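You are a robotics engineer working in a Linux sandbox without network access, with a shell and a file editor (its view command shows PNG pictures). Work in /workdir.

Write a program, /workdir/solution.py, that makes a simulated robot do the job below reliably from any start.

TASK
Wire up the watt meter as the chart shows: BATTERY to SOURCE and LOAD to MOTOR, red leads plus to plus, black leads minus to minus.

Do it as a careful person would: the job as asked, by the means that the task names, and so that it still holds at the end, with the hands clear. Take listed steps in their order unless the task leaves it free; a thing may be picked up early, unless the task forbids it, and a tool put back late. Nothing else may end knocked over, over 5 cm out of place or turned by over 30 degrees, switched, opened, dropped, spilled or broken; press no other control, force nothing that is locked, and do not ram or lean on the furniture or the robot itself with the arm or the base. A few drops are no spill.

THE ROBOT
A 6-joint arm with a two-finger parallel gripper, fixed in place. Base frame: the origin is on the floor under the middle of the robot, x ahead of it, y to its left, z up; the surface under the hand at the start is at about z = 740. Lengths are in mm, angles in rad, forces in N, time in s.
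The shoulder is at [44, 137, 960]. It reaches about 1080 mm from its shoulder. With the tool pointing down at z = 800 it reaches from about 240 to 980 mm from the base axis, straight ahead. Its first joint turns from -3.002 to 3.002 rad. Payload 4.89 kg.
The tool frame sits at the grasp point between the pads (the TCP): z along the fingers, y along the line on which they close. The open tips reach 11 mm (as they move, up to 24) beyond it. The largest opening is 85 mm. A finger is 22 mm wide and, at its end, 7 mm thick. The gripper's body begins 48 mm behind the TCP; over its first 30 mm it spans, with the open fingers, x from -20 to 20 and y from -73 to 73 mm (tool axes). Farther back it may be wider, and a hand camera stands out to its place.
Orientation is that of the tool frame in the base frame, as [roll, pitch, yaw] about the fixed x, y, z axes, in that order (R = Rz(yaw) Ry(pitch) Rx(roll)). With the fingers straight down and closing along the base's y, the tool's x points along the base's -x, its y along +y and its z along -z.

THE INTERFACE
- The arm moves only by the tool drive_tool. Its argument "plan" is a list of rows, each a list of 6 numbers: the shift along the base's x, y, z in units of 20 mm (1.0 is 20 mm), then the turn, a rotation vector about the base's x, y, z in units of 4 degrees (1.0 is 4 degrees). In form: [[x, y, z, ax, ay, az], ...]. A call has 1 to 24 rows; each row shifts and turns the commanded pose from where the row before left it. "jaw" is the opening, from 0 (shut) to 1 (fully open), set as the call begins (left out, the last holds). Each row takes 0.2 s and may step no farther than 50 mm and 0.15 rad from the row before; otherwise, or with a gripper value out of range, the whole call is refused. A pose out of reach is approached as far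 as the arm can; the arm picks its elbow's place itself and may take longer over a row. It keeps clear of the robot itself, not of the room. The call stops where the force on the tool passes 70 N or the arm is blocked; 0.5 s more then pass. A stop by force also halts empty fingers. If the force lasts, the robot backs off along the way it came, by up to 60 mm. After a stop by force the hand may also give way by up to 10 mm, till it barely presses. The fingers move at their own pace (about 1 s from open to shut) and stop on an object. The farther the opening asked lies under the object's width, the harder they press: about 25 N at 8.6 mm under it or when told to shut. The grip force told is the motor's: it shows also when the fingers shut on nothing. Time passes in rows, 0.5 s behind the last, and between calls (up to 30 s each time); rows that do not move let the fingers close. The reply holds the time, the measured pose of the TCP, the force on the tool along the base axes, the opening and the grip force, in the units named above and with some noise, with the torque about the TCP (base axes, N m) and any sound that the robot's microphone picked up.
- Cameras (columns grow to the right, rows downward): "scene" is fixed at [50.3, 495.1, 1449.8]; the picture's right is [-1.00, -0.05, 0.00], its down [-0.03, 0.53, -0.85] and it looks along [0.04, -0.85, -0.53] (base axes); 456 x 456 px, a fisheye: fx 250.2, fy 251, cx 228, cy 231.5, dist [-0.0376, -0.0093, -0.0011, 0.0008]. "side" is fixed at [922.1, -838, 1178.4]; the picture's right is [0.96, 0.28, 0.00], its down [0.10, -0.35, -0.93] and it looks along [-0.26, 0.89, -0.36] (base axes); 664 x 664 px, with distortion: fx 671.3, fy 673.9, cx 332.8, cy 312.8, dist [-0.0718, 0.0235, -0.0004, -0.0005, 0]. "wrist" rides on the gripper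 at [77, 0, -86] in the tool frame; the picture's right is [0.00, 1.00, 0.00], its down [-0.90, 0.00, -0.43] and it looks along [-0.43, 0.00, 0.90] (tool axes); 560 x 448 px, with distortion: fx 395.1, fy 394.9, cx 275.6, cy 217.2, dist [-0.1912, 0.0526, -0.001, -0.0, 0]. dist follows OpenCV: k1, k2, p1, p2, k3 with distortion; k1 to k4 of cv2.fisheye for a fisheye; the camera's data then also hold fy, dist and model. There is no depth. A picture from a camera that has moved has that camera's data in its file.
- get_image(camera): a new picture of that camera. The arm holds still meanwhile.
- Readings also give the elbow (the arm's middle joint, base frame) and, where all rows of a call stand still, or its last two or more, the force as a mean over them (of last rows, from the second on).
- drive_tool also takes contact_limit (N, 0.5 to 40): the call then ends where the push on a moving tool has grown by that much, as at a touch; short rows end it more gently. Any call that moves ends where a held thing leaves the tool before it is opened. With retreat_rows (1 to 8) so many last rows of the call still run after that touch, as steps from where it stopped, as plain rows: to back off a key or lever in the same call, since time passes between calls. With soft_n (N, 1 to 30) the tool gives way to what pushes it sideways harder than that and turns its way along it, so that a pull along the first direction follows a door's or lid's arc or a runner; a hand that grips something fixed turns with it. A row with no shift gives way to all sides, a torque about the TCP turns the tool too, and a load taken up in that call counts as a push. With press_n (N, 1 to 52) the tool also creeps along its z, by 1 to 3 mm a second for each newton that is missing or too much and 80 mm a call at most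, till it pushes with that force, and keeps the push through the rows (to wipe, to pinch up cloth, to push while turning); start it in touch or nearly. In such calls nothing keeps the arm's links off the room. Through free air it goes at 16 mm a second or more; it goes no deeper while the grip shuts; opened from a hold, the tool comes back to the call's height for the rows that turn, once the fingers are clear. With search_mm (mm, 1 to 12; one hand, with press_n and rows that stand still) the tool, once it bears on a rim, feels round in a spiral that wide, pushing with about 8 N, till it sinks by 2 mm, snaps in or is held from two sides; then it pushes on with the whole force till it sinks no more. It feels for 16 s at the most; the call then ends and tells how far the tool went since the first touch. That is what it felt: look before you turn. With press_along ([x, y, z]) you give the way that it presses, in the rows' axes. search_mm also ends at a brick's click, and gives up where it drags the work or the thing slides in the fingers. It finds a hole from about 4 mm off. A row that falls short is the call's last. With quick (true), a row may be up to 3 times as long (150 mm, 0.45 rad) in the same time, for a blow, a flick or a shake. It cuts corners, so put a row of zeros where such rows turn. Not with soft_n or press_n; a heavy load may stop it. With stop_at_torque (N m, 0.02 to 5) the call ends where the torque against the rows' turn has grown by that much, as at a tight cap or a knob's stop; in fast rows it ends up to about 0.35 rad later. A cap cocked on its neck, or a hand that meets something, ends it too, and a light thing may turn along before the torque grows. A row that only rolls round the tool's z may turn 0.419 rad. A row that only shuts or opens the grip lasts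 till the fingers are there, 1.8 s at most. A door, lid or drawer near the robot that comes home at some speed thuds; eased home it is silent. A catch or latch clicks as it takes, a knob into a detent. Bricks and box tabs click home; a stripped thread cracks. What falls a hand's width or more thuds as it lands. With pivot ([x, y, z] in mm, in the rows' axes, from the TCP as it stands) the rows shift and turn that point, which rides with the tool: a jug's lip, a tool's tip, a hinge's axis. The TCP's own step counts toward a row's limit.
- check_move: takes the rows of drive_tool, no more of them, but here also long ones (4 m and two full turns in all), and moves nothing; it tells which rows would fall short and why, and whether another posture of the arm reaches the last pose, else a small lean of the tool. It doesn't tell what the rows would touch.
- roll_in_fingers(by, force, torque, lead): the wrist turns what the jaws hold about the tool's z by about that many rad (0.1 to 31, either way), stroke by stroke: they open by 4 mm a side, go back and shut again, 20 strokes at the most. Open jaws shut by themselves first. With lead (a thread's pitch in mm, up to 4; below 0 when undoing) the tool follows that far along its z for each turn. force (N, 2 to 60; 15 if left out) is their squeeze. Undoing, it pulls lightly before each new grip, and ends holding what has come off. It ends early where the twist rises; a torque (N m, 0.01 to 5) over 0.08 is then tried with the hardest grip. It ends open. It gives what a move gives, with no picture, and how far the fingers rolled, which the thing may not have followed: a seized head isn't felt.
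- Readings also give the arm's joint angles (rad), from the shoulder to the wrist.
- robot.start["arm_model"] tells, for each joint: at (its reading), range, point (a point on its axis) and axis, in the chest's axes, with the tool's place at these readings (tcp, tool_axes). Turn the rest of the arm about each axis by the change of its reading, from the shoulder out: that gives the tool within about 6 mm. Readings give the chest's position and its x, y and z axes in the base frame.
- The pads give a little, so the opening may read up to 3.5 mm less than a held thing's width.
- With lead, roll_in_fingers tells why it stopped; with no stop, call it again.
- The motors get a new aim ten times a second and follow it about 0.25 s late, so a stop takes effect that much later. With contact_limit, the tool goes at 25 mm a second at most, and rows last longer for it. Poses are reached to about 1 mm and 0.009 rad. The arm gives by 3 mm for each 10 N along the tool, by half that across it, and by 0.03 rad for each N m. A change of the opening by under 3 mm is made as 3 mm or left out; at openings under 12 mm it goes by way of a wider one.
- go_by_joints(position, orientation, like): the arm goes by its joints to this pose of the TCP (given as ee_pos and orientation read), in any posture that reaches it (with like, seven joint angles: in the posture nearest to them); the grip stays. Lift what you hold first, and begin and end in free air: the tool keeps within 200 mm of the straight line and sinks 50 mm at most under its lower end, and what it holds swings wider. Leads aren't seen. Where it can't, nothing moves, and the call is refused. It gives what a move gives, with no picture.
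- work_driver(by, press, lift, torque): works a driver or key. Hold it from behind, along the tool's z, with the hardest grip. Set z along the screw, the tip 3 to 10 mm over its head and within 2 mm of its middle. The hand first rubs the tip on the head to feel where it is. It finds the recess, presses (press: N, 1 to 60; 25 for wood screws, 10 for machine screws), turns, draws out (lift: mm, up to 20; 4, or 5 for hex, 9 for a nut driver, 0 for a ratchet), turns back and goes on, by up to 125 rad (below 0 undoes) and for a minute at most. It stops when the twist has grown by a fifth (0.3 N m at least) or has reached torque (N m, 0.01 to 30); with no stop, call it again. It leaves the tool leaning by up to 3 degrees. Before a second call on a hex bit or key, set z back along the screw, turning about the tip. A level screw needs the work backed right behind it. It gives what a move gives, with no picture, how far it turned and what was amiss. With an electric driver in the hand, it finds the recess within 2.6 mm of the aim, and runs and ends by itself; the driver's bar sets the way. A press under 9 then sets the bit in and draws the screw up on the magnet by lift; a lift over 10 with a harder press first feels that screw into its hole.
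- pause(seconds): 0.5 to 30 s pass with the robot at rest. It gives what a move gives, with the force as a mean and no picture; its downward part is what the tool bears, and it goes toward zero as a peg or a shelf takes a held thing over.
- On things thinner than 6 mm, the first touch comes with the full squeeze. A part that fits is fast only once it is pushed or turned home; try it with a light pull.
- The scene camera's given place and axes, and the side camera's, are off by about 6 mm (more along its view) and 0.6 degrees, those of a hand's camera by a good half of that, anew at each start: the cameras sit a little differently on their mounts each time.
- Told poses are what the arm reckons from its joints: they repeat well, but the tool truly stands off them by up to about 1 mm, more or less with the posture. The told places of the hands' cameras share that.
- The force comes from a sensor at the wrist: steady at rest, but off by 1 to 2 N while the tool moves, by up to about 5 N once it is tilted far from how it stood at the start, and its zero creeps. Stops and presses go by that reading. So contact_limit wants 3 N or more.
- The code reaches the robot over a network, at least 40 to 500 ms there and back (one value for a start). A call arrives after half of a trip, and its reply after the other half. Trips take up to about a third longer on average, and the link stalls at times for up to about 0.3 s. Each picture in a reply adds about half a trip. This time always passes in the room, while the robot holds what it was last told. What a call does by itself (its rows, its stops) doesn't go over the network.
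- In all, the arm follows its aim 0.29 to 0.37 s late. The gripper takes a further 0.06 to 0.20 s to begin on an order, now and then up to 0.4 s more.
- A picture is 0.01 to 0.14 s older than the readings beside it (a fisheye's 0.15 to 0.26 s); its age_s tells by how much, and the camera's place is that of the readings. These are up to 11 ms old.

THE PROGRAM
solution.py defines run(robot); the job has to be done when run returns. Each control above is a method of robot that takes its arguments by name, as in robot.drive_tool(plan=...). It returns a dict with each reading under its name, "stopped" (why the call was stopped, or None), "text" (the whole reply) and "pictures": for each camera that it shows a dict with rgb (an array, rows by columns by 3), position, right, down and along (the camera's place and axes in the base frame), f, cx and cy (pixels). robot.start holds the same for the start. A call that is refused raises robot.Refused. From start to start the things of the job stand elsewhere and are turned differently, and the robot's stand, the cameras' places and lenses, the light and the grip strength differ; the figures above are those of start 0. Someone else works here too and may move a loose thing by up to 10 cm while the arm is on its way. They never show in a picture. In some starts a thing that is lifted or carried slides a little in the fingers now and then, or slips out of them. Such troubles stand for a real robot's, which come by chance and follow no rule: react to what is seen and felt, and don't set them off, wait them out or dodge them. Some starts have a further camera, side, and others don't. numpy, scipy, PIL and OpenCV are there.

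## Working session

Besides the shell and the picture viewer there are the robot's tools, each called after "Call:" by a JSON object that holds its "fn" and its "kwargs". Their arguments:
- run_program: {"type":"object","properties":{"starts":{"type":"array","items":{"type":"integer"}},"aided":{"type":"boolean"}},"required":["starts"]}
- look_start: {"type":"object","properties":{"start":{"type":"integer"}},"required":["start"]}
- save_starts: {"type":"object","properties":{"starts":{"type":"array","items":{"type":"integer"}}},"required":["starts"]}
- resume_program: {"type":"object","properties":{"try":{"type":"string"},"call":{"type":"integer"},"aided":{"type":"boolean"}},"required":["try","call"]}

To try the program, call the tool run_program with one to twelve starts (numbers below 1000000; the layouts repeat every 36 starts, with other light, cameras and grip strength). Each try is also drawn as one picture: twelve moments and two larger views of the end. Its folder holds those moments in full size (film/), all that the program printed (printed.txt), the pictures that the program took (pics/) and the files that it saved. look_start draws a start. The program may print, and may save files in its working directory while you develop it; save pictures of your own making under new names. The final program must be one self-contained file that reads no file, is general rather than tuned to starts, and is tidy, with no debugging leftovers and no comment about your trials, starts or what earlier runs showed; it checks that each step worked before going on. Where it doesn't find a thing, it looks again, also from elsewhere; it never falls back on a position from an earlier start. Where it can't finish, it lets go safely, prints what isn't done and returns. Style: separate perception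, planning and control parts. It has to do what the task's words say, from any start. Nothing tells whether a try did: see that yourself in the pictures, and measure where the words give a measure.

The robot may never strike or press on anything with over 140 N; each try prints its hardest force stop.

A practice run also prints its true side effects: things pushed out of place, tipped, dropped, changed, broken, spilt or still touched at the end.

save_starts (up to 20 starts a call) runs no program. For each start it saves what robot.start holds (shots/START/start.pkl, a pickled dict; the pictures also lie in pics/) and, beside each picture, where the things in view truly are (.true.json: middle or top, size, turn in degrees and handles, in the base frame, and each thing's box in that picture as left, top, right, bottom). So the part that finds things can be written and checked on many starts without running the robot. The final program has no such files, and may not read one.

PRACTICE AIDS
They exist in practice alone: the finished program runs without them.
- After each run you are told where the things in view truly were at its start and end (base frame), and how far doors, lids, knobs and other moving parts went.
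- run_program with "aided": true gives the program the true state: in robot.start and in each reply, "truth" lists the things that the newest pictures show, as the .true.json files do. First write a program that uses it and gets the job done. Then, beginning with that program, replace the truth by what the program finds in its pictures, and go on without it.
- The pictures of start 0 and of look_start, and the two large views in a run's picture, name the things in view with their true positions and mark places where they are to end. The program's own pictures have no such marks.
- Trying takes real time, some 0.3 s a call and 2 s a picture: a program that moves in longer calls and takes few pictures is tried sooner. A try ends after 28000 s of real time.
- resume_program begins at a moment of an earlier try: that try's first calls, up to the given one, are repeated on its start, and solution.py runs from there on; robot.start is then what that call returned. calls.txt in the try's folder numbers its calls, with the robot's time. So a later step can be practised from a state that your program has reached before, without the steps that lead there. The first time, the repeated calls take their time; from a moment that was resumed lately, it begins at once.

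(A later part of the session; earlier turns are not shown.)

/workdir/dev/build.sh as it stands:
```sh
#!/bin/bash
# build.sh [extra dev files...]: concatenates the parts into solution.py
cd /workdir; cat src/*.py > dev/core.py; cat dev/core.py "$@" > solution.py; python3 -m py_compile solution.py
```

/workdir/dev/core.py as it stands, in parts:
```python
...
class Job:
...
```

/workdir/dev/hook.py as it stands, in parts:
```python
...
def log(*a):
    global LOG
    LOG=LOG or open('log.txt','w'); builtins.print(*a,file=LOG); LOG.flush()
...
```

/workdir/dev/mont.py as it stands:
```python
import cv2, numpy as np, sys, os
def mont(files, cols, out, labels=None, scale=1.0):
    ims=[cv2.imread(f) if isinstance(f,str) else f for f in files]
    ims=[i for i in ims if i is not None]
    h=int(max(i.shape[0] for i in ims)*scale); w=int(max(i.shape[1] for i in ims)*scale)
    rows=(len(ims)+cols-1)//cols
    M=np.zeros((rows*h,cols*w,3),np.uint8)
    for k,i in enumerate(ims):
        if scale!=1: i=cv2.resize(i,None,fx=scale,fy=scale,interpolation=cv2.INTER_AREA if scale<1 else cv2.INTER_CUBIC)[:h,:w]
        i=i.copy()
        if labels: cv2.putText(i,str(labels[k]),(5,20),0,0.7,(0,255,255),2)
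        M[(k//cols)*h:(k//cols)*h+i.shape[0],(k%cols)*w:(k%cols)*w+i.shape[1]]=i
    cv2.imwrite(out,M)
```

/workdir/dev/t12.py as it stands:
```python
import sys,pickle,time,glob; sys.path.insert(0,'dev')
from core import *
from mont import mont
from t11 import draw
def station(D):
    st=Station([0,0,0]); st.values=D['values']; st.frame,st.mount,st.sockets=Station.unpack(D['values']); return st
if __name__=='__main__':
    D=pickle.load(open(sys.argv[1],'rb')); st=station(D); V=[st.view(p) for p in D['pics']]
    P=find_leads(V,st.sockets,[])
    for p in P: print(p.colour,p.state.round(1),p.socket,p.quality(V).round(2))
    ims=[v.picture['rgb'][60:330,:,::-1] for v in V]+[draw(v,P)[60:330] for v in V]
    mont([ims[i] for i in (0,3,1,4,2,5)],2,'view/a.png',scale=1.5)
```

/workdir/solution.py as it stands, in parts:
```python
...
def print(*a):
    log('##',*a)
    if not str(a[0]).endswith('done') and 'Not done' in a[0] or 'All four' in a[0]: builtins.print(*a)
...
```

```bash
cd /workdir && cat > dev/haul.py <<'EOF'

# practice only: after the first plug is seated, hide its other end from the planner for one or two steps
_ps2=possible_steps; HAULS=[0]
def possible_steps(plugs,tried):
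    first=[p for p in plugs if p.socket and p.partner and not p.partner.socket]
    if first and len(tried)>=WHEN[0] and HAULS[0]<2:
        HAULS[0]+=1; p=first[0]; rest=[q for q in plugs if q is not p.partner]; p.partner=None
        for q in rest: q.under={}
        S=[s for s in _ps2(rest,tried) if s.plug is p]
        log('HAUL options',len(S)); 
        if S: return S
        return []
    return _ps2(plugs,tried)
WHEN=[1]
_i2=Job.__init__
def i2(s,r):
    _i2(s,r); WHEN[0]=(1,3,7)[int(r.start["pictures"]["wrist"]["rgb"].sum())%3]
Job.__init__=i2
EOF
dev/build.sh dev/hook.py dev/haul.py
```

```text
(no output)
```

Call:
{"fn": "run_program", "kwargs": {"starts": [37,39,43,48], "aided": true}}

```text
start 37: the program ran to its end; ended at 643 s after 340 calls; force stops 0; side effects: none; picture: runs/033_start37/film.png
truly, at the start (base frame, mm): red test lead middle [564.0, -12.0, 743.0]; red banana plug middle [634.0, 38.0, 746.0], turned -76.0 degrees; red banana plug middle [649.0, -22.0, 746.0], turned -76.0 degrees; black test lead middle [652.0, -107.0, 743.0]; black banana plug middle [704.0, -38.0, 746.0], turned -58.0 degrees; black banana plug middle [737.0, -91.0, 746.0], turned -58.0 degrees; red test lead middle [711.0, -225.0, 743.0]; red banana plug middle [760.0, -154.0, 746.0], turned -56.0 degrees; red banana plug middle [794.0, -206.0, 746.0], turned -56.0 degrees; black test lead middle [836.0, -321.0, 743.0]; black banana plug middle [868.0, -242.0, 746.0], turned -43.0 degrees; black banana plug middle [914.0, -284.0, 746.0], turned -43.0 degrees
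truly, at the end (base frame, mm): red test lead middle [652.0, -32.0, 769.0]; red banana plug middle [656.0, 68.0, 778.0], turned -45.0 degrees; red banana plug middle [749.0, -25.0, 778.0], turned -45.0 degrees; black test lead middle [676.0, -57.0, 767.0]; black banana plug middle [683.0, 41.0, 778.0], turned -45.0 degrees; black banana plug middle [776.0, -52.0, 778.0], turned -45.0 degrees; red test lead middle [810.0, -187.0, 762.0]; red banana plug middle [810.0, -87.0, 778.0], turned -44.0 degrees; red banana plug middle [904.0, -180.0, 778.0], turned -45.0 degrees; black test lead middle [827.0, -197.0, 766.0]; black banana plug middle [837.0, -113.0, 778.0], turned -45.0 degrees; black banana plug middle [931.0, -207.0, 778.0], turned -45.0 degrees; wing rib middle [881.0, -404.0, 758.0], turned -45.0 degrees; wiring chart middle [922.0, 59.0, 873.0], turned -45.0 degrees; wing rib middle [909.0, -424.0, 758.0], turned -45.0 degrees; rib holder middle [909.0, -449.0, 746.0], turned -45.0 degrees
All four leads are plugged in as the chart shows.

start 39: the program ran to its end; ended at 662 s after 332 calls; force stops 0; side effects: none; picture: runs/033_start39/film.png
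truly, at the start (base frame, mm): red test lead middle [557.0, -14.0, 743.0]; red banana plug middle [594.0, 64.0, 746.0], turned -46.0 degrees; red banana plug middle [636.0, 19.0, 746.0], turned -46.0 degrees; black test lead middle [650.0, -145.0, 743.0]; black banana plug middle [694.0, -71.0, 746.0], turned -52.0 degrees; black banana plug middle [732.0, -119.0, 746.0], turned -52.0 degrees; red test lead middle [769.0, -165.0, 743.0]; red banana plug middle [795.0, -83.0, 746.0], turned -39.0 degrees; red banana plug middle [843.0, -122.0, 746.0], turned -39.0 degrees; black test lead middle [811.0, -326.0, 743.0]; black banana plug middle [802.0, -240.0, 746.0], turned -15.0 degrees; black banana plug middle [862.0, -256.0, 746.0], turned -15.0 degrees; large motor bell middle [453.0, 141.0, 756.0], turned -45.0 degrees; copper stator middle [541.0, 223.0, 751.0], turned -45.0 degrees; brass nut middle [368.0, 184.0, 747.0], turned -45.0 degrees
truly, at the end (base frame, mm): red test lead middle [688.0, 4.0, 767.0]; red banana plug middle [691.0, 103.0, 778.0], turned -45.0 degrees; red banana plug middle [785.0, 10.0, 778.0], turned -45.0 degrees; black test lead middle [711.0, -21.0, 768.0]; black banana plug middle [718.0, 76.0, 778.0], turned -45.0 degrees; black banana plug middle [812.0, -17.0, 778.0], turned -45.0 degrees; red test lead middle [842.0, -150.0, 767.0]; red banana plug middle [846.0, -51.0, 778.0], turned -45.0 degrees; red banana plug middle [939.0, -144.0, 778.0], turned -45.0 degrees; black test lead middle [866.0, -176.0, 768.0]; black banana plug middle [873.0, -78.0, 778.0], turned -45.0 degrees; black banana plug middle [966.0, -171.0, 778.0], turned -45.0 degrees; large motor bell middle [453.0, 141.0, 756.0], turned -45.0 degrees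; copper stator middle [541.0, 223.0, 751.0], turned -45.0 degrees; wiring chart middle [957.0, 95.0, 873.0], turned -45.0 degrees; brass nut middle [368.0, 184.0, 747.0], turned -45.0 degrees
All four leads are plugged in as the chart shows.

start 43: the program ran to its end; ended at 570 s after 319 calls; force stops 0; side effects: none; picture: runs/033_start43/film.png
truly, at the start (base frame, mm): red test lead middle [554.0, -72.0, 743.0]; red banana plug middle [606.0, -4.0, 746.0], turned -58.0 degrees; red banana plug middle [638.0, -56.0, 746.0], turned -58.0 degrees; black test lead middle [656.0, -191.0, 743.0]; black banana plug middle [686.0, -110.0, 746.0], turned -41.0 degrees; black banana plug middle [732.0, -151.0, 746.0], turned -41.0 degrees; red test lead middle [773.0, -265.0, 743.0]; red banana plug middle [810.0, -187.0, 746.0], turned -47.0 degrees; red banana plug middle [852.0, -233.0, 746.0], turned -47.0 degrees; black test lead middle [796.0, -338.0, 743.0]; black banana plug middle [862.0, -282.0, 746.0], turned -71.0 degrees; black banana plug middle [882.0, -341.0, 746.0], turned -71.0 degrees; copper stator middle [541.0, 152.0, 751.0], turned -45.0 degrees; large motor bell middle [453.0, 71.0, 756.0], turned -45.0 degrees; leaflet middle [586.0, 388.0, 873.0], turned -45.0 degrees; brass nut middle [368.0, 113.0, 747.0], turned -45.0 degrees
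truly, at the end (base frame, mm): red test lead middle [687.0, -67.0, 769.0]; red banana plug middle [692.0, 33.0, 778.0], turned -45.0 degrees; red banana plug middle [785.0, -61.0, 778.0], turned -45.0 degrees; black test lead middle [712.0, -92.0, 767.0]; black banana plug middle [718.0, 6.0, 778.0], turned -45.0 degrees; black banana plug middle [812.0, -88.0, 778.0], turned -45.0 degrees; red test lead middle [842.0, -221.0, 767.0]; red banana plug middle [846.0, -122.0, 778.0], turned -45.0 degrees; red banana plug middle [939.0, -215.0, 778.0], turned -45.0 degrees; black test lead middle [866.0, -247.0, 769.0]; black banana plug middle [873.0, -149.0, 778.0], turned -45.0 degrees; black banana plug middle [966.0, -242.0, 778.0], turned -45.0 degrees; large motor bell middle [453.0, 71.0, 756.0], turned -45.0 degrees; copper stator middle [541.0, 152.0, 751.0], turned -45.0 degrees; wiring chart middle [957.0, 24.0, 873.0], turned -45.0 degrees; brass nut middle [368.0, 113.0, 747.0], turned -45.0 degrees
All four leads are plugged in as the chart shows.

start 48: the program ran to its end; ended at 591 s after 305 calls; force stops 0; side effects: none; picture: runs/033_start48/film.png
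truly, at the start (base frame, mm): red test lead middle [265.0, -408.0, 743.0]; red banana plug middle [348.0, -430.0, 746.0], turned -126.0 degrees; red banana plug middle [312.0, -480.0, 746.0], turned -126.0 degrees; black test lead middle [303.0, -530.0, 743.0]; black banana plug middle [388.0, -515.0, 746.0], turned -101.0 degrees; black banana plug middle [376.0, -576.0, 746.0], turned -101.0 degrees; red test lead middle [302.0, -632.0, 743.0]; red banana plug middle [388.0, -624.0, 746.0], turned -106.0 degrees; red banana plug middle [371.0, -683.0, 746.0], turned -106.0 degrees; black test lead middle [249.0, -773.0, 743.0]; black banana plug middle [329.0, -740.0, 746.0], turned -89.0 degrees; black banana plug middle [330.0, -802.0, 746.0], turned -89.0 degrees
truly, at the end (base frame, mm): red test lead middle [401.0, -479.0, 778.0]; red banana plug middle [462.0, -416.0, 778.0], turned -91.0 degrees; red banana plug middle [462.0, -548.0, 778.0], turned -90.0 degrees; black test lead middle [400.0, -499.0, 773.0]; black banana plug middle [462.0, -454.0, 778.0], turned -90.0 degrees; black banana plug middle [462.0, -586.0, 778.0], turned -91.0 degrees; red test lead middle [389.0, -701.0, 767.0]; red banana plug middle [462.0, -634.0, 778.0], turned -90.0 degrees; red banana plug middle [462.0, -766.0, 778.0], turned -90.0 degrees; black test lead middle [388.0, -736.0, 768.0]; black banana plug middle [462.0, -672.0, 778.0], turned -90.0 degrees; black banana plug middle [462.0, -804.0, 778.0], turned -90.0 degrees; wiring chart middle [644.0, -610.0, 873.0], turned -90.0 degrees; wing rib middle [288.0, -909.0, 758.0], turned -90.0 degrees; wing rib middle [294.0, -943.0, 758.0], turned -90.0 degrees; rib holder middle [275.0, -960.0, 746.0], turned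 -90.0 degrees
All four leads are plugged in as the chart shows.
```

```bash
cd /workdir && python3 dev/ev.py 033; for s in 37 39 43 48; do echo "== $s"; grep "^STEP\|^HAUL\|^##" runs/033_start$s/log.txt | grep -v ": done" | sed 's/STEP //; s/ call.*//' | cut -c1-140; done; python3 dev/t17.py -260 260 runs/033_start37/s0[234].pkl runs/033_start48/s0[234].pkl > /dev/null
```

```text
033_start37 PAIRS OK depth 16.3..17.1 | steps 12 minroom 2.7 covered 3 | grip 29 presnap [16, 14, 14, 14, 14, 14, 13, 14] maxF 23.5 wig 0 drags 2 looks 8 | short 0
       ## MOTOR -: something lies under the fingers
       ## MOTOR -: the fingers don't hold the plug alone
033_start39 PAIRS OK depth 20.0..20.7 | steps 10 minroom -4.3 covered 0 | grip 29 presnap [15, 12, 16, 25, 15, 14, 13, 15] maxF 24.8 wig 15 drags 1 looks 9 | short 0
       ## SOURCE +: the plug hasn't snapped in
       ## dragging a red plug clear: something lies under the fingers
033_start43 PAIRS OK depth 16.8..18.0 | steps 11 minroom -6.4 covered 0 | grip 30 presnap [14, 13, 14, 14, 15, 15, 13, 15] maxF 21.8 wig 0 drags 3 looks 8 | short 0
       ## dragging a black plug clear: the fingers don't hold the lead alone
       ## dragging a black plug clear: the fingers don't hold the lead alone
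033_start48 PAIRS OK depth 18.5..18.6 | steps 10 minroom 4.7 covered 0 | grip 37 presnap [14, 15, 16, 13, 16, 15, 13, 13] maxF 21.7 wig 0 drags 2 looks 8 | short 0
       ## dragging a red plug clear: stopped in row 24: the force on the tool changed by as much as was asked; the commanded pose now lies on the row's line,
== 37
r[  95.9 -111.5    5.5  -12.    -2.5] -> MOTOR + (33, 24, 0, 0.0) cost 3.1 room 34.0 covered False
r[ 45.3 -94.3   5.2  51.4   0. ] -> LOAD + (33, 24, 0, 0.0) cost -8.0 room 53.0 covered False
b[175.  -84.8   5.8   0.4  -3.8] -> LOAD - (33, 24, 0, 0.0) cost 2.1 room 4.2 covered False
HAUL options 15
b[ 62.  -14.5  38.    0.    0. ]LOAD - -> DRAG [-61.5  91.2   0. ] (155, 20, 0.0, 0.0) cost 59.3 room 4.8 covered False
HAUL options 0
b[123.5 -78.8   4.  -90.8   8.8] -> MOTOR - (33, 24, -3, 0.0) cost -34.9 room 2.7 covered True
## MOTOR -: something lies under the fingers
b[121.9 -80.3  12.2 -85.8 -16.2] -> MOTOR - (37, 24, -3, 0.0) cost -23.6 room 2.8 covered True
## MOTOR -: the fingers don't hold the plug alone
b[123.1 -76.7   6.5 -85.2  -3.8] -> MOTOR - (37, 18, 0, 0.0) cost -13.6 room 3.4 covered True
b[-86.7 -56.8   6.2 -12.6  -1.2] -> BATTERY - (33, 24, 0, 0.0) cost 3.7 room 14.7 covered False
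r[-138.1  -84.1    7.2  -30.5   -1.2] -> DRAG [-69.6 -39.4  -0. ] (110, 20, 0.0, 0.0) cost -20.3 room 8.3 covered False
b[-40.8 -79.7   6.  -45.2  -0.6] -> SOURCE - (33, 24, 0, 0.0) cost -8.0 room 53.9 covered False
r[-200.9 -127.7    7.   -33.5   -1.9] -> SOURCE + (33, 24, 0, 0.0) cost 4.0 room 5.9 covered False
r[-188.4 -103.     5.2   61.2    0. ] -> BATTERY + (33, 24, 0, 0.0) cost -8.0 room 11.6 covered False
## All four leads are plugged in as the chart shows.
== 39
r[ 73.1 -68.2   6.5   5.2  -2.5] -> MOTOR + (33, 24, 0, 0.0) cost 1.8 room 33.9 covered False
r[ 38.  -87.9   7.8  49.5  -1.2] -> LOAD + (33, 24, 0, 0.0) cost -8.0 room 28.9 covered False
r[-173.7 -114.5    8.5   -0.9   -3.8] -> SOURCE + (33, 24, 0, 0.0) cost 2.9 room 33.5 covered False
## SOURCE +: the plug hasn't snapped in
HAUL options 4
r[-62.2 -20.2  38.3  -0.6  -0.6]SOURCE + -> SOURCE + (33.0, 20, 0.0, 0) cost -8.7 room 54.3 covered False
HAUL options 11
r[-62.2 -15.5  38.3   0.    0. ]SOURCE + -> DRAG [-51.6  97.1   0. ] (135, 20, 0.0, 0.0) cost 55.9 room -4.3 covered False
## dragging a red plug clear: something lies under the fingers
r[-193.2 -113.2    9.    66.8   -2.5] -> BATTERY + (33, 24, 0, 0.0) cost -8.0 room 55.4 covered False
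b[ -69.8 -137.3    7.    -7.    -0.6] -> BATTERY - (33, 24, 0, 0.0) cost 3.6 room 16.4 covered False
b[ -21.  -134.6    6.8  -77.9   -1.2] -> SOURCE - (33, 24, 0, 0.0) cost -8.0 room 26.2 covered False
b[ 129.1 -180.1    5.5   30.5    1.2] -> LOAD - (33, 24, 0, 0.0) cost 5.3 room 34.4 covered False
b[ 176.  -134.3    6.   -72.2   -1.2] -> MOTOR - (33, 24, 0, 0.0) cost -8.0 room 18.7 covered False
## All four leads are plugged in as the chart shows.
== 43
b[ -97.8 -120.1    5.5    4.    -0.6] -> BATTERY - (33, 24, 0, 0.0) cost 3.1 room 34.2 covered False
HAUL options 8
b[-156.1  -15.    38.     0.     0. ]BATTERY - -> DRAG [70.7 84.3  0. ] (135, 20, 0.0, 0.0) cost 73.5 room -6.4 covered False
## dragging a black plug clear: the fingers don't hold the lead alone
HAUL options 8
b[-156.1  -14.5   38.     0.     0.6]BATTERY - -> DRAG [68.  86.5  0. ] (135, 20, 0.0, 0.0) cost 80.4 room -3.8 covered False
## dragging a black plug clear: the fingers don't hold the lead alone
b[ -41.9 -108.     5.   -59.4   -1.2] -> SOURCE - (33, 24, 0, 0.0) cost -8.0 room 54.5 covered False
r[-175.8 -114.2    7.2   -9.5   -1.9] -> SOURCE + (33, 24, 0, 0.0) cost 3.1 room 18.6 covered False
r[-193.3 -109.     5.2   64.9    1.2] -> BATTERY + (33, 24, 0, 0.0) cost -8.0 room 15.9 covered False
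b[ 146.  -117.2    7.5  -26.8   -3.1] -> LOAD - (33, 24, 0, 0.0) cost 3.6 room 15.4 covered False
b[ 195.5 -135.1    5.   -77.2   -1.2] -> MOTOR - (33, 24, 0, 0.0) cost -8.0 room 54.0 covered False
r[106.8 -89.1   6.2  -2.8  -2.5] -> MOTOR + (30, 24, 3, 0.0) cost 16.2 room -1.0 covered False
r[ 51.2 -83.8   6.   43.4   0. ] -> DRAG [-34.1  -8.1   0. ] (2, 20, 0.0, 0.0) cost 9.9 room 3.5 covered False
r[ 20.2 -88.1   5.8  55.8  -2.5] -> LOAD + (33, 24, 0, 0.0) cost -8.0 room 12.4 covered False
## All four leads are plugged in as the chart shows.
== 48
b[-96.6 -90.1   5.  -10.8   0. ] -> BATTERY - (33, 24, 0, 0.0) cost 2.5 room 34.2 covered False
b[-41.6 -97.    5.5 -52.    0.6] -> SOURCE - (33, 24, 0, 0.0) cost -8.0 room 26.1 covered False
r[  72.3 -106.3    5.8  -15.8   -1.2] -> MOTOR + (33, 24, 0, 0.0) cost 3.1 room 34.1 covered False
r[ 35.6 -92.8   5.5  53.2  -1.2] -> LOAD + (33, 24, 0, 0.0) cost -8.0 room 51.1 covered False
b[ 131.1 -149.1    4.2    0.9    1.2] -> LOAD - (33, 24, 0, 0.0) cost 3.7 room 25.3 covered False
b[ 185.  -135.8    6.   -75.4   -2.5] -> MOTOR - (33, 24, 0, 0.0) cost -8.0 room 26.2 covered False
r[-133.4 -164.1    5.8  -36.6   -1.2] -> SOURCE + (33, 24, 0, 0.0) cost 5.0 room 33.4 covered False
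HAUL options 18
r[-62.  -15.   38.    0.6  -0.6]SOURCE + -> DRAG [41.7 35.8  0. ] (155, 20, 0.0, 0.0) cost 44.8 room 6.5 covered False
HAUL options 13
r[-61.8 -15.   38.2   0.6  -0.6]SOURCE + -> DRAG [-109.1   14.     0. ] (135, 20, 0.0, 0.0) cost 66.1 room 15.4 covered False
## dragging a red plug clear: stopped in row 24: the force on the tool changed by as much as was asked; the commanded pose now lies on the r
r[-188.  -148.1    3.    97.5   -0.6] -> BATTERY + (33, 24, 0, 0.0) cost -8.0 room 4.7 covered False
## All four leads are plugged in as the chart shows.
```

View /workdir/view/a.png

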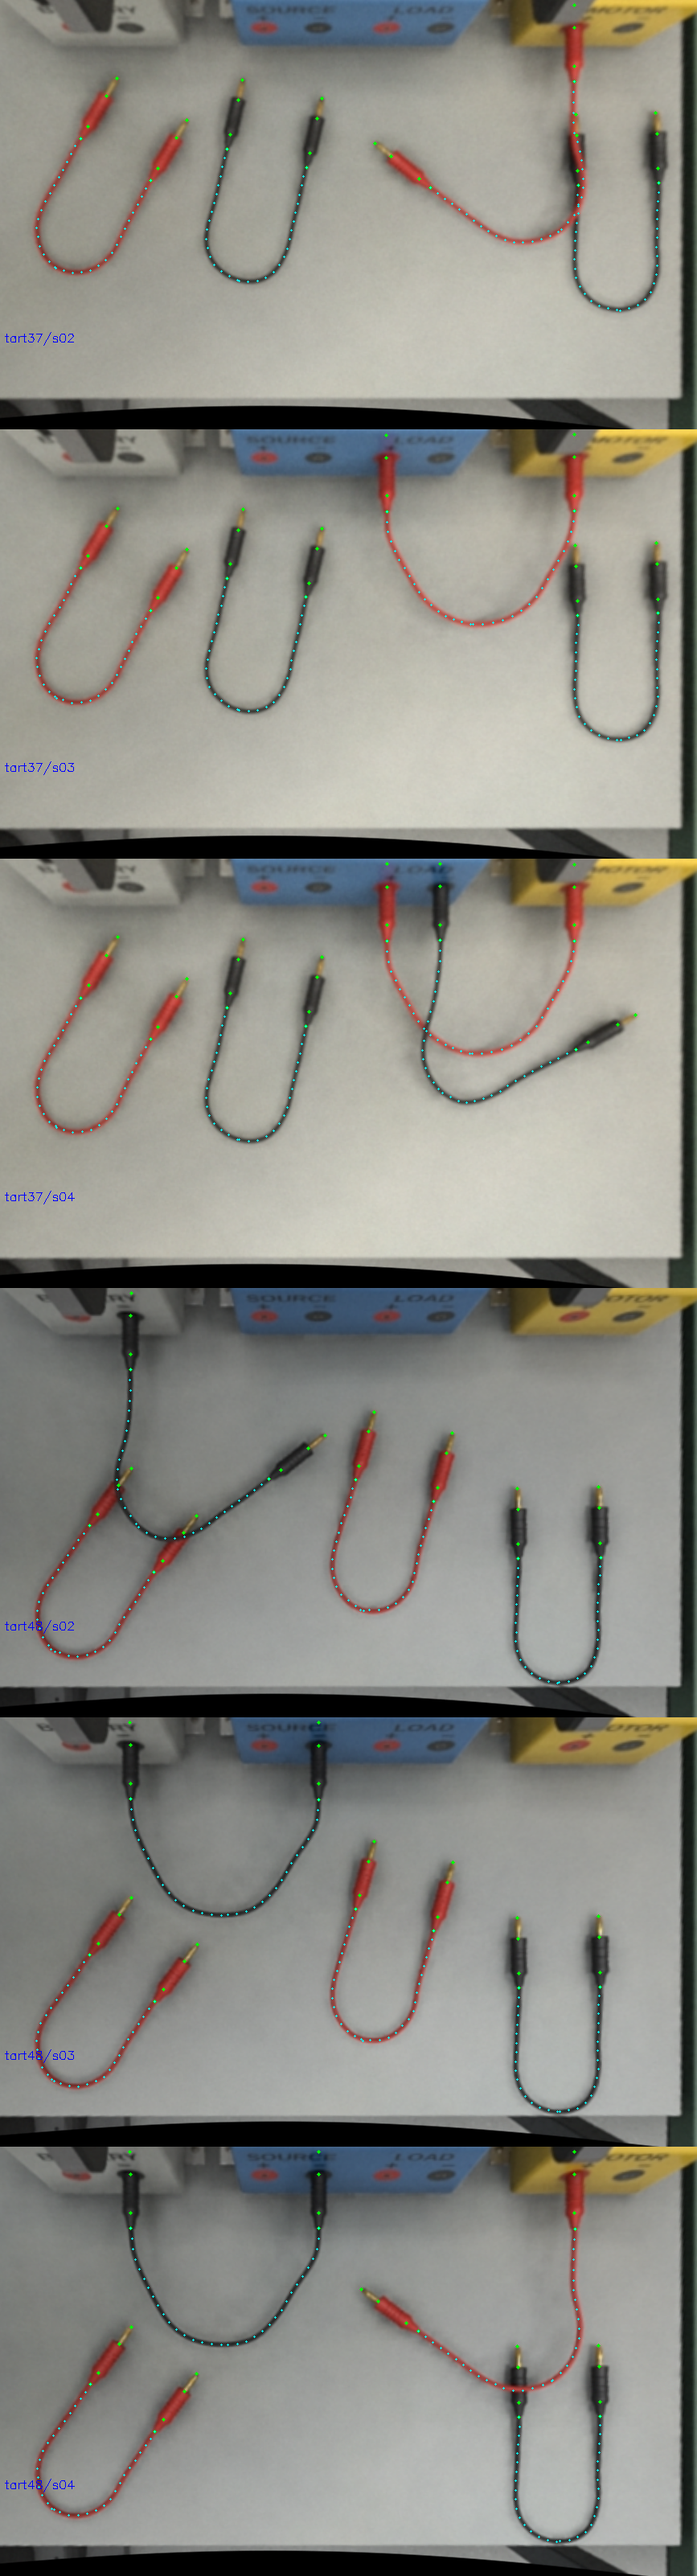

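```bash
cd /workdir && dev/build.sh && cat src/10_view.py src/20_station.py && awk 'length>120{print FILENAME": "FNR}' solution.py; python3 - <<'EOF'
import ast,re
src=open('solution.py').read(); t=ast.parse(src)
names=[n.name for n in ast.walk(t) if isinstance(n,(ast.FunctionDef,ast.ClassDef))]
for n in t.body:
    if isinstance(n,ast.Assign):
        names+=[x.id for tg in n.targets for x in ast.walk(tg) if isinstance(x,ast.Name)]
    if isinstance(n,(ast.Import,ast.ImportFrom)): names+=[(a.asname or a.name) for a in n.names]
print('unused:',[n for n in set(names) if len(re.findall(r'\b'+n+r'\b',src))<2])
print('suspicious:',re.findall(r'(?i).*(?:truth|pickle|open\(|trial|debug|layout|TODO).*',src))
print(len(src.splitlines()),'lines')
EOF
```

```text
# ======================================================================================
# Perception: pictures
# ======================================================================================

def ramp(values, low, high):
    return np.clip((values - low) / (high - low), 0, 1)


class Colours:
    """Colour maps of one picture, freed of its colour cast."""

    def __init__(self, rgb):
        rgb = cv2.GaussianBlur(np.asarray(rgb, np.float32), (0, 0), 0.6)
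        pixels = rgb[::4, ::4].reshape(-1, 3) + 4
        pixels = pixels[pixels.sum(1) > 0.45 * np.percentile(pixels.sum(1), 90)]
        chroma, cast = np.log(pixels / pixels[:, 1:2]), np.zeros(3)
        for limit in (0.4, 0.2, 0.1):
            grey = np.linalg.norm(chroma - cast, axis=1) < limit
            cast = np.median(chroma[grey], axis=0) if grey.any() else cast
        self.rgb = (rgb * 140 / (np.exp(cast) * np.median(pixels[:, 1]))).astype(np.float32)
        self.r, self.g, self.b = cv2.split(self.rgb)

    def __getitem__(self, colour):
        return getattr(self, colour)

    @cached_property
    def red(self):
        return ramp((self.r - np.maximum(self.g, self.b)) / (self.r + 10), 0.12, 0.45)

    @cached_property
    def gold(self):
        return ramp((np.minimum(self.r, self.g) - self.b) / (self.r + 10), 0.07, 0.27)

    @cached_property
    def blue(self):
        return ramp((self.b - self.r) / (self.b + 10), 0.12, 0.3)

    @cached_property
    def black(self):
        value = self.rgb.max(2)
        surround = cv2.morphologyEx(cv2.blur(value, (3, 3)), cv2.MORPH_CLOSE, np.ones((45, 45), np.uint8))
        return ramp(value / (cv2.blur(surround, (15, 15)) + 1), 0.85, 0.25) * (1 - self.red)

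    @cached_property
    def even_red(self):
        """Puts a red thing's edge in the same place whether the ground is dark or light."""
        return ramp(self.r - np.maximum(self.g, self.b), 10, 110)

    @cached_property
    def near_red(self):
        return cv2.dilate(ramp(self.red, 0.6, 0.9), np.ones((3, 3), np.uint8))

    @cached_property
    def strokes(self):
        """Thin lines, for each colour of lead."""
        return {colour: ramp(self[colour] - cv2.GaussianBlur(self[colour], (0, 0), 4), 0.05, 0.6)
                for colour in COLOURS}


class View:
    """A picture with its camera's place in a chosen frame; mount corrects that place."""

    def __init__(self, picture, frame=Pose(), mount=np.zeros(6)):
        self.picture, self.frame = picture, frame
        axes = np.array([picture["right"], picture["down"], picture["along"]], float).T
        told = Pose(np.array(picture["position"], float), Rotation.from_matrix(axes).as_matrix())
        self.pose = frame.inverse @ told @ Pose(mount[:3], Rotation.from_rotvec(mount[3:]).as_matrix())
        self.focal = np.array([picture["f"], picture.get("fy", picture["f"])], float)
        self.centre = np.array([picture["cx"], picture["cy"]], float)
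        self.dist = np.pad(np.array(picture.get("dist", []), float), (0, 5))
        self.size = np.array(np.shape(picture["rgb"])[1::-1])

    @cached_property
    def colours(self):
        return Colours(self.picture["rgb"])

    def project(self, points):
        x, y, z = np.moveaxis(self.pose.inverse @ points, -1, 0)
        k = self.dist
        if self.picture.get("model") == "fisheye":
            radius = np.hypot(x, y) + 1e-9
            angle = np.arctan2(radius, z)
            scale = angle * np.polyval([k[3], k[2], k[1], k[0], 1], angle ** 2) / radius
            flat = np.stack([x * scale, y * scale], -1)
        else:
            x, y = x / np.maximum(z, 1), y / np.maximum(z, 1)
            rr = x * x + y * y
            scale = np.polyval([k[4], k[1], k[0], 1], np.minimum(rr, 2))
            flat = np.stack([x * scale + 2 * k[2] * x * y + k[3] * (rr + 2 * x * x),
                             y * scale + 2 * k[3] * x * y + k[2] * (rr + 2 * y * y)], -1)
        return np.where((z > 1)[..., None], flat * self.focal + self.centre, -1e3)

    @cached_property
    def unhidden(self):
        mask = np.zeros(self.size[::-1], np.float32)
        mask[3:-3, 3:-3] = 1
        for box in self.picture.get("fingers", []):
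            outline = cv2.convexHull(self.project(self.frame.inverse @ box).round().astype(np.int32))
            cv2.fillConvexPoly(mask, outline, 0)
            cv2.polylines(mask, [outline], True, 0, 4)
        return mask

    def shows(self, points):
        return self.sample(self.unhidden, points) > 0.5

    def sample(self, image, points):
        return pixel_values(image, self.project(points))


def pixel_values(image, pixels):
    """Interpolated values of an image at pixels of any shape; zero outside of it."""
    count, width = pixels.size // 2, 512
    flat = np.zeros((-(-max(count, 1) // width) * width, 2), np.float32)
    flat[:count] = np.clip(pixels.reshape(-1, 2), -1e4, 1e4)
    values = cv2.remap(image, flat.reshape(-1, width, 2), None, cv2.INTER_LINEAR)
    return values.reshape(len(flat), -1)[:count].reshape(pixels.shape[:-1] + image.shape[2:])


# ======================================================================================
# Perception: the boxes and their sockets
# ======================================================================================

def placed(points, places):
    """Points of the bench frame in the base frame, for each of the places (x, y, heading)."""
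    angle = np.radians(places[..., 2:3])
    cos, sin = np.cos(angle), np.sin(angle)
    x = places[..., 0:1] + cos * points[:, 0] - sin * points[:, 1]
    y = places[..., 1:2] + sin * points[:, 0] + cos * points[:, 1]
    return np.stack([x, y, np.broadcast_to(BENCH_HEIGHT + points[:, 2], x.shape)], -1)


def bench_frame(place, height=BENCH_HEIGHT):
    return Pose(np.array([place[0], place[1], height]), turn(Z, place[2]))


def find_meter(view):
    """Place (x, y, heading) of a blue box with a label on its top and a yellow box to its right."""
    top = [METER_HEIGHT]
    rim = np.vstack([grid([-75, 75], [10, 25, 45, 60], top).reshape(-1, 3),
                     grid(range(-60, 61, 20), [2], top).reshape(-1, 3)])
    label = grid(range(-56, 57, 16), [20, 36, 52], top).reshape(-1, 3)
    motor = grid([137, 148, 202, 213], [8, 24, 40], top).reshape(-1, 3)
    blue, gold = view.colours.blue, view.colours.gold

    def best(places):
        places = places.reshape(-1, 3)
        outline = view.sample(blue, placed(rim, places)).mean(1) - view.sample(blue, placed(label, places)).mean(1)
        score = outline * view.sample(gold, placed(motor, places)).mean(1)
        return places[score.argmax()], score.max()

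    spots = grid(range(-1100, 1101, 8), range(-1100, 1101, 8), [BENCH_HEIGHT + METER_HEIGHT]).reshape(-1, 3)
    spots = spots[(view.sample(blue, spots) > 0.5) & (np.hypot(spots[:, 0], spots[:, 1]) > 350)]
    if not len(spots):
        return None
    places = spots[:, None] * [1, 1, 0] + np.arange(0, 360, 6)[:, None] * Z
    places = places[view.sample(gold, placed(motor[::4], places)).max(-1) > 0.5]
    if not len(places):
        return None
    place, score = best(best(places)[0] + grid(range(-12, 13, 3), range(-12, 13, 3), range(-5, 6)))
    return place if score > 0.5 else None


def spokes(step):
    """Unit vectors all round, in the plane of the boxes' front."""
    angles = np.radians(range(0, 360, step))
    return np.outer(np.cos(angles), X) + np.outer(np.sin(angles), Z)


DISC_MARKS = np.multiply.outer(SOCKET_RADIUS + np.array([-3, -1, 1, 3.5]), spokes(45)).reshape(-1, 3)


def disc_contrast(view, colour, marks):
    """How much more of the colour lies at the marks inside a disc's edge than at those outside."""
    inside, outside = np.split(view.sample(view.colours[colour], marks), 2, axis=-1)
    return (inside - outside).mean(-1)


def spot_disc(view, colour, centre):
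    """The spot near the centre that looks most like a socket's disc, and how much it does."""
    spots = centre + grid(range(-12, 13), [0], range(-12, 13)).reshape(-1, 3)
    contrast = disc_contrast(view, colour, spots[:, None] + DISC_MARKS)
    return spots[contrast.argmax()], contrast.max()


def find_socket_row(view, place):
    """The place near the given one at which the four plus sockets fall on red discs."""
    centres = [x * X + SOCKET_HEIGHT * Z for name, x in SOCKETS.items() if colour_of(name) == "red"]
    for reach, step in ((40, 4), (4, 1)):
        shifts = np.arange(-reach, reach + 1, step)
        places = (place + grid(shifts, shifts, shifts / 5)).reshape(-1, 3)
        place = places[sum(disc_contrast(view, "red", placed(centre + DISC_MARKS, places))
                           for centre in centres).argmax()]
    facing = View(view.picture, bench_frame(place))
    return place if all(spot_disc(facing, "red", centre)[1] > 0.2 for centre in centres) else None


def find_disc(view, colour, centre):
    """Centre of a socket's disc on the boxes' front, from its edge."""
    centre, _ = spot_disc(view, colour, centre)
    outward = spokes(6)
    design = np.c_[outward[:, 0], outward[:, 2], np.ones(len(outward))]
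    for span in (3, 1.5):
        radii = SOCKET_RADIUS + np.arange(-span - 0.5, span + 0.55, 0.1)
        points = centre + outward[:, None] * radii[:, None]
        if not view.shows(points).all():
            return None
        profile = view.sample(view.colours.rgb, points)
        rise = (profile[:, 10:] - profile[:, :-10]) @ unit(np.median(profile[:, -1] - profile[:, 0], axis=0) + 1e-6)
        edge = radii[5:-5][rise.argmax(1)] - SOCKET_RADIUS
        fit = least_squares(lambda v: np.r_[design @ v - edge, v[2]], np.zeros(3), loss="cauchy", f_scale=0.25)
        centre = centre + fit.x[0] * X + fit.x[1] * Z
    agree = (np.abs(fit.fun[:-1]) < 0.5) & (rise.max(1) > 5)
    return centre if agree.mean() > 0.75 and abs(fit.x[2]) < 1.3 else None


class Station:
    """The bench frame, the sockets in it and the hand camera's mount, fitted to all sightings."""

    def __init__(self, place):
        self.values = np.r_[place, BENCH_HEIGHT, np.zeros(6), np.zeros(3 * len(SOCKETS))]
        self.sightings = []
        self.frame, self.mount, self.sockets = self.unpack(self.values)

    @staticmethod
    def unpack(values):
        offsets = values[10:].reshape(-1, 3)
        sockets = {name: x * X + SOCKET_HEIGHT * Z + offset for (name, x), offset in zip(SOCKETS.items(), offsets)}
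        return bench_frame(values[:3], values[3]), values[4:10], sockets

    def view(self, picture):
        return View(picture, self.frame, self.mount)

    def add(self, picture):
        view = self.view(picture)
        discs = {name: find_disc(view, colour_of(name), centre) for name, centre in self.sockets.items()}
        pixels = {name: view.project(disc) for name, disc in discs.items() if disc is not None}
        if pixels:
            self.sightings.append((picture, pixels))
            self.values = least_squares(self.misfit, self.values, loss="soft_l1", f_scale=2, x_scale="jac").x
            self.frame, self.mount, self.sockets = self.unpack(self.values)

    def misfit(self, values):
        frame, mount, sockets = self.unpack(values)
        errors = [View(picture, frame, mount).project([sockets[name] for name in pixels]) - list(pixels.values())
                  for picture, pixels in self.sightings]
        return np.r_[np.vstack(errors).ravel() / 0.7, (values[3] - BENCH_HEIGHT) / 0.3,
                     mount[:3] / (3, 3, 6), mount[3:] / 0.008, values[10:] / 0.3]

    def is_measured(self):
        return all(sum(name in pixels for _, pixels in self.sightings) >= 2 for name in SOCKETS)


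unused: ['__getitem__', '__matmul__']
suspicious: []
1263 lines
```

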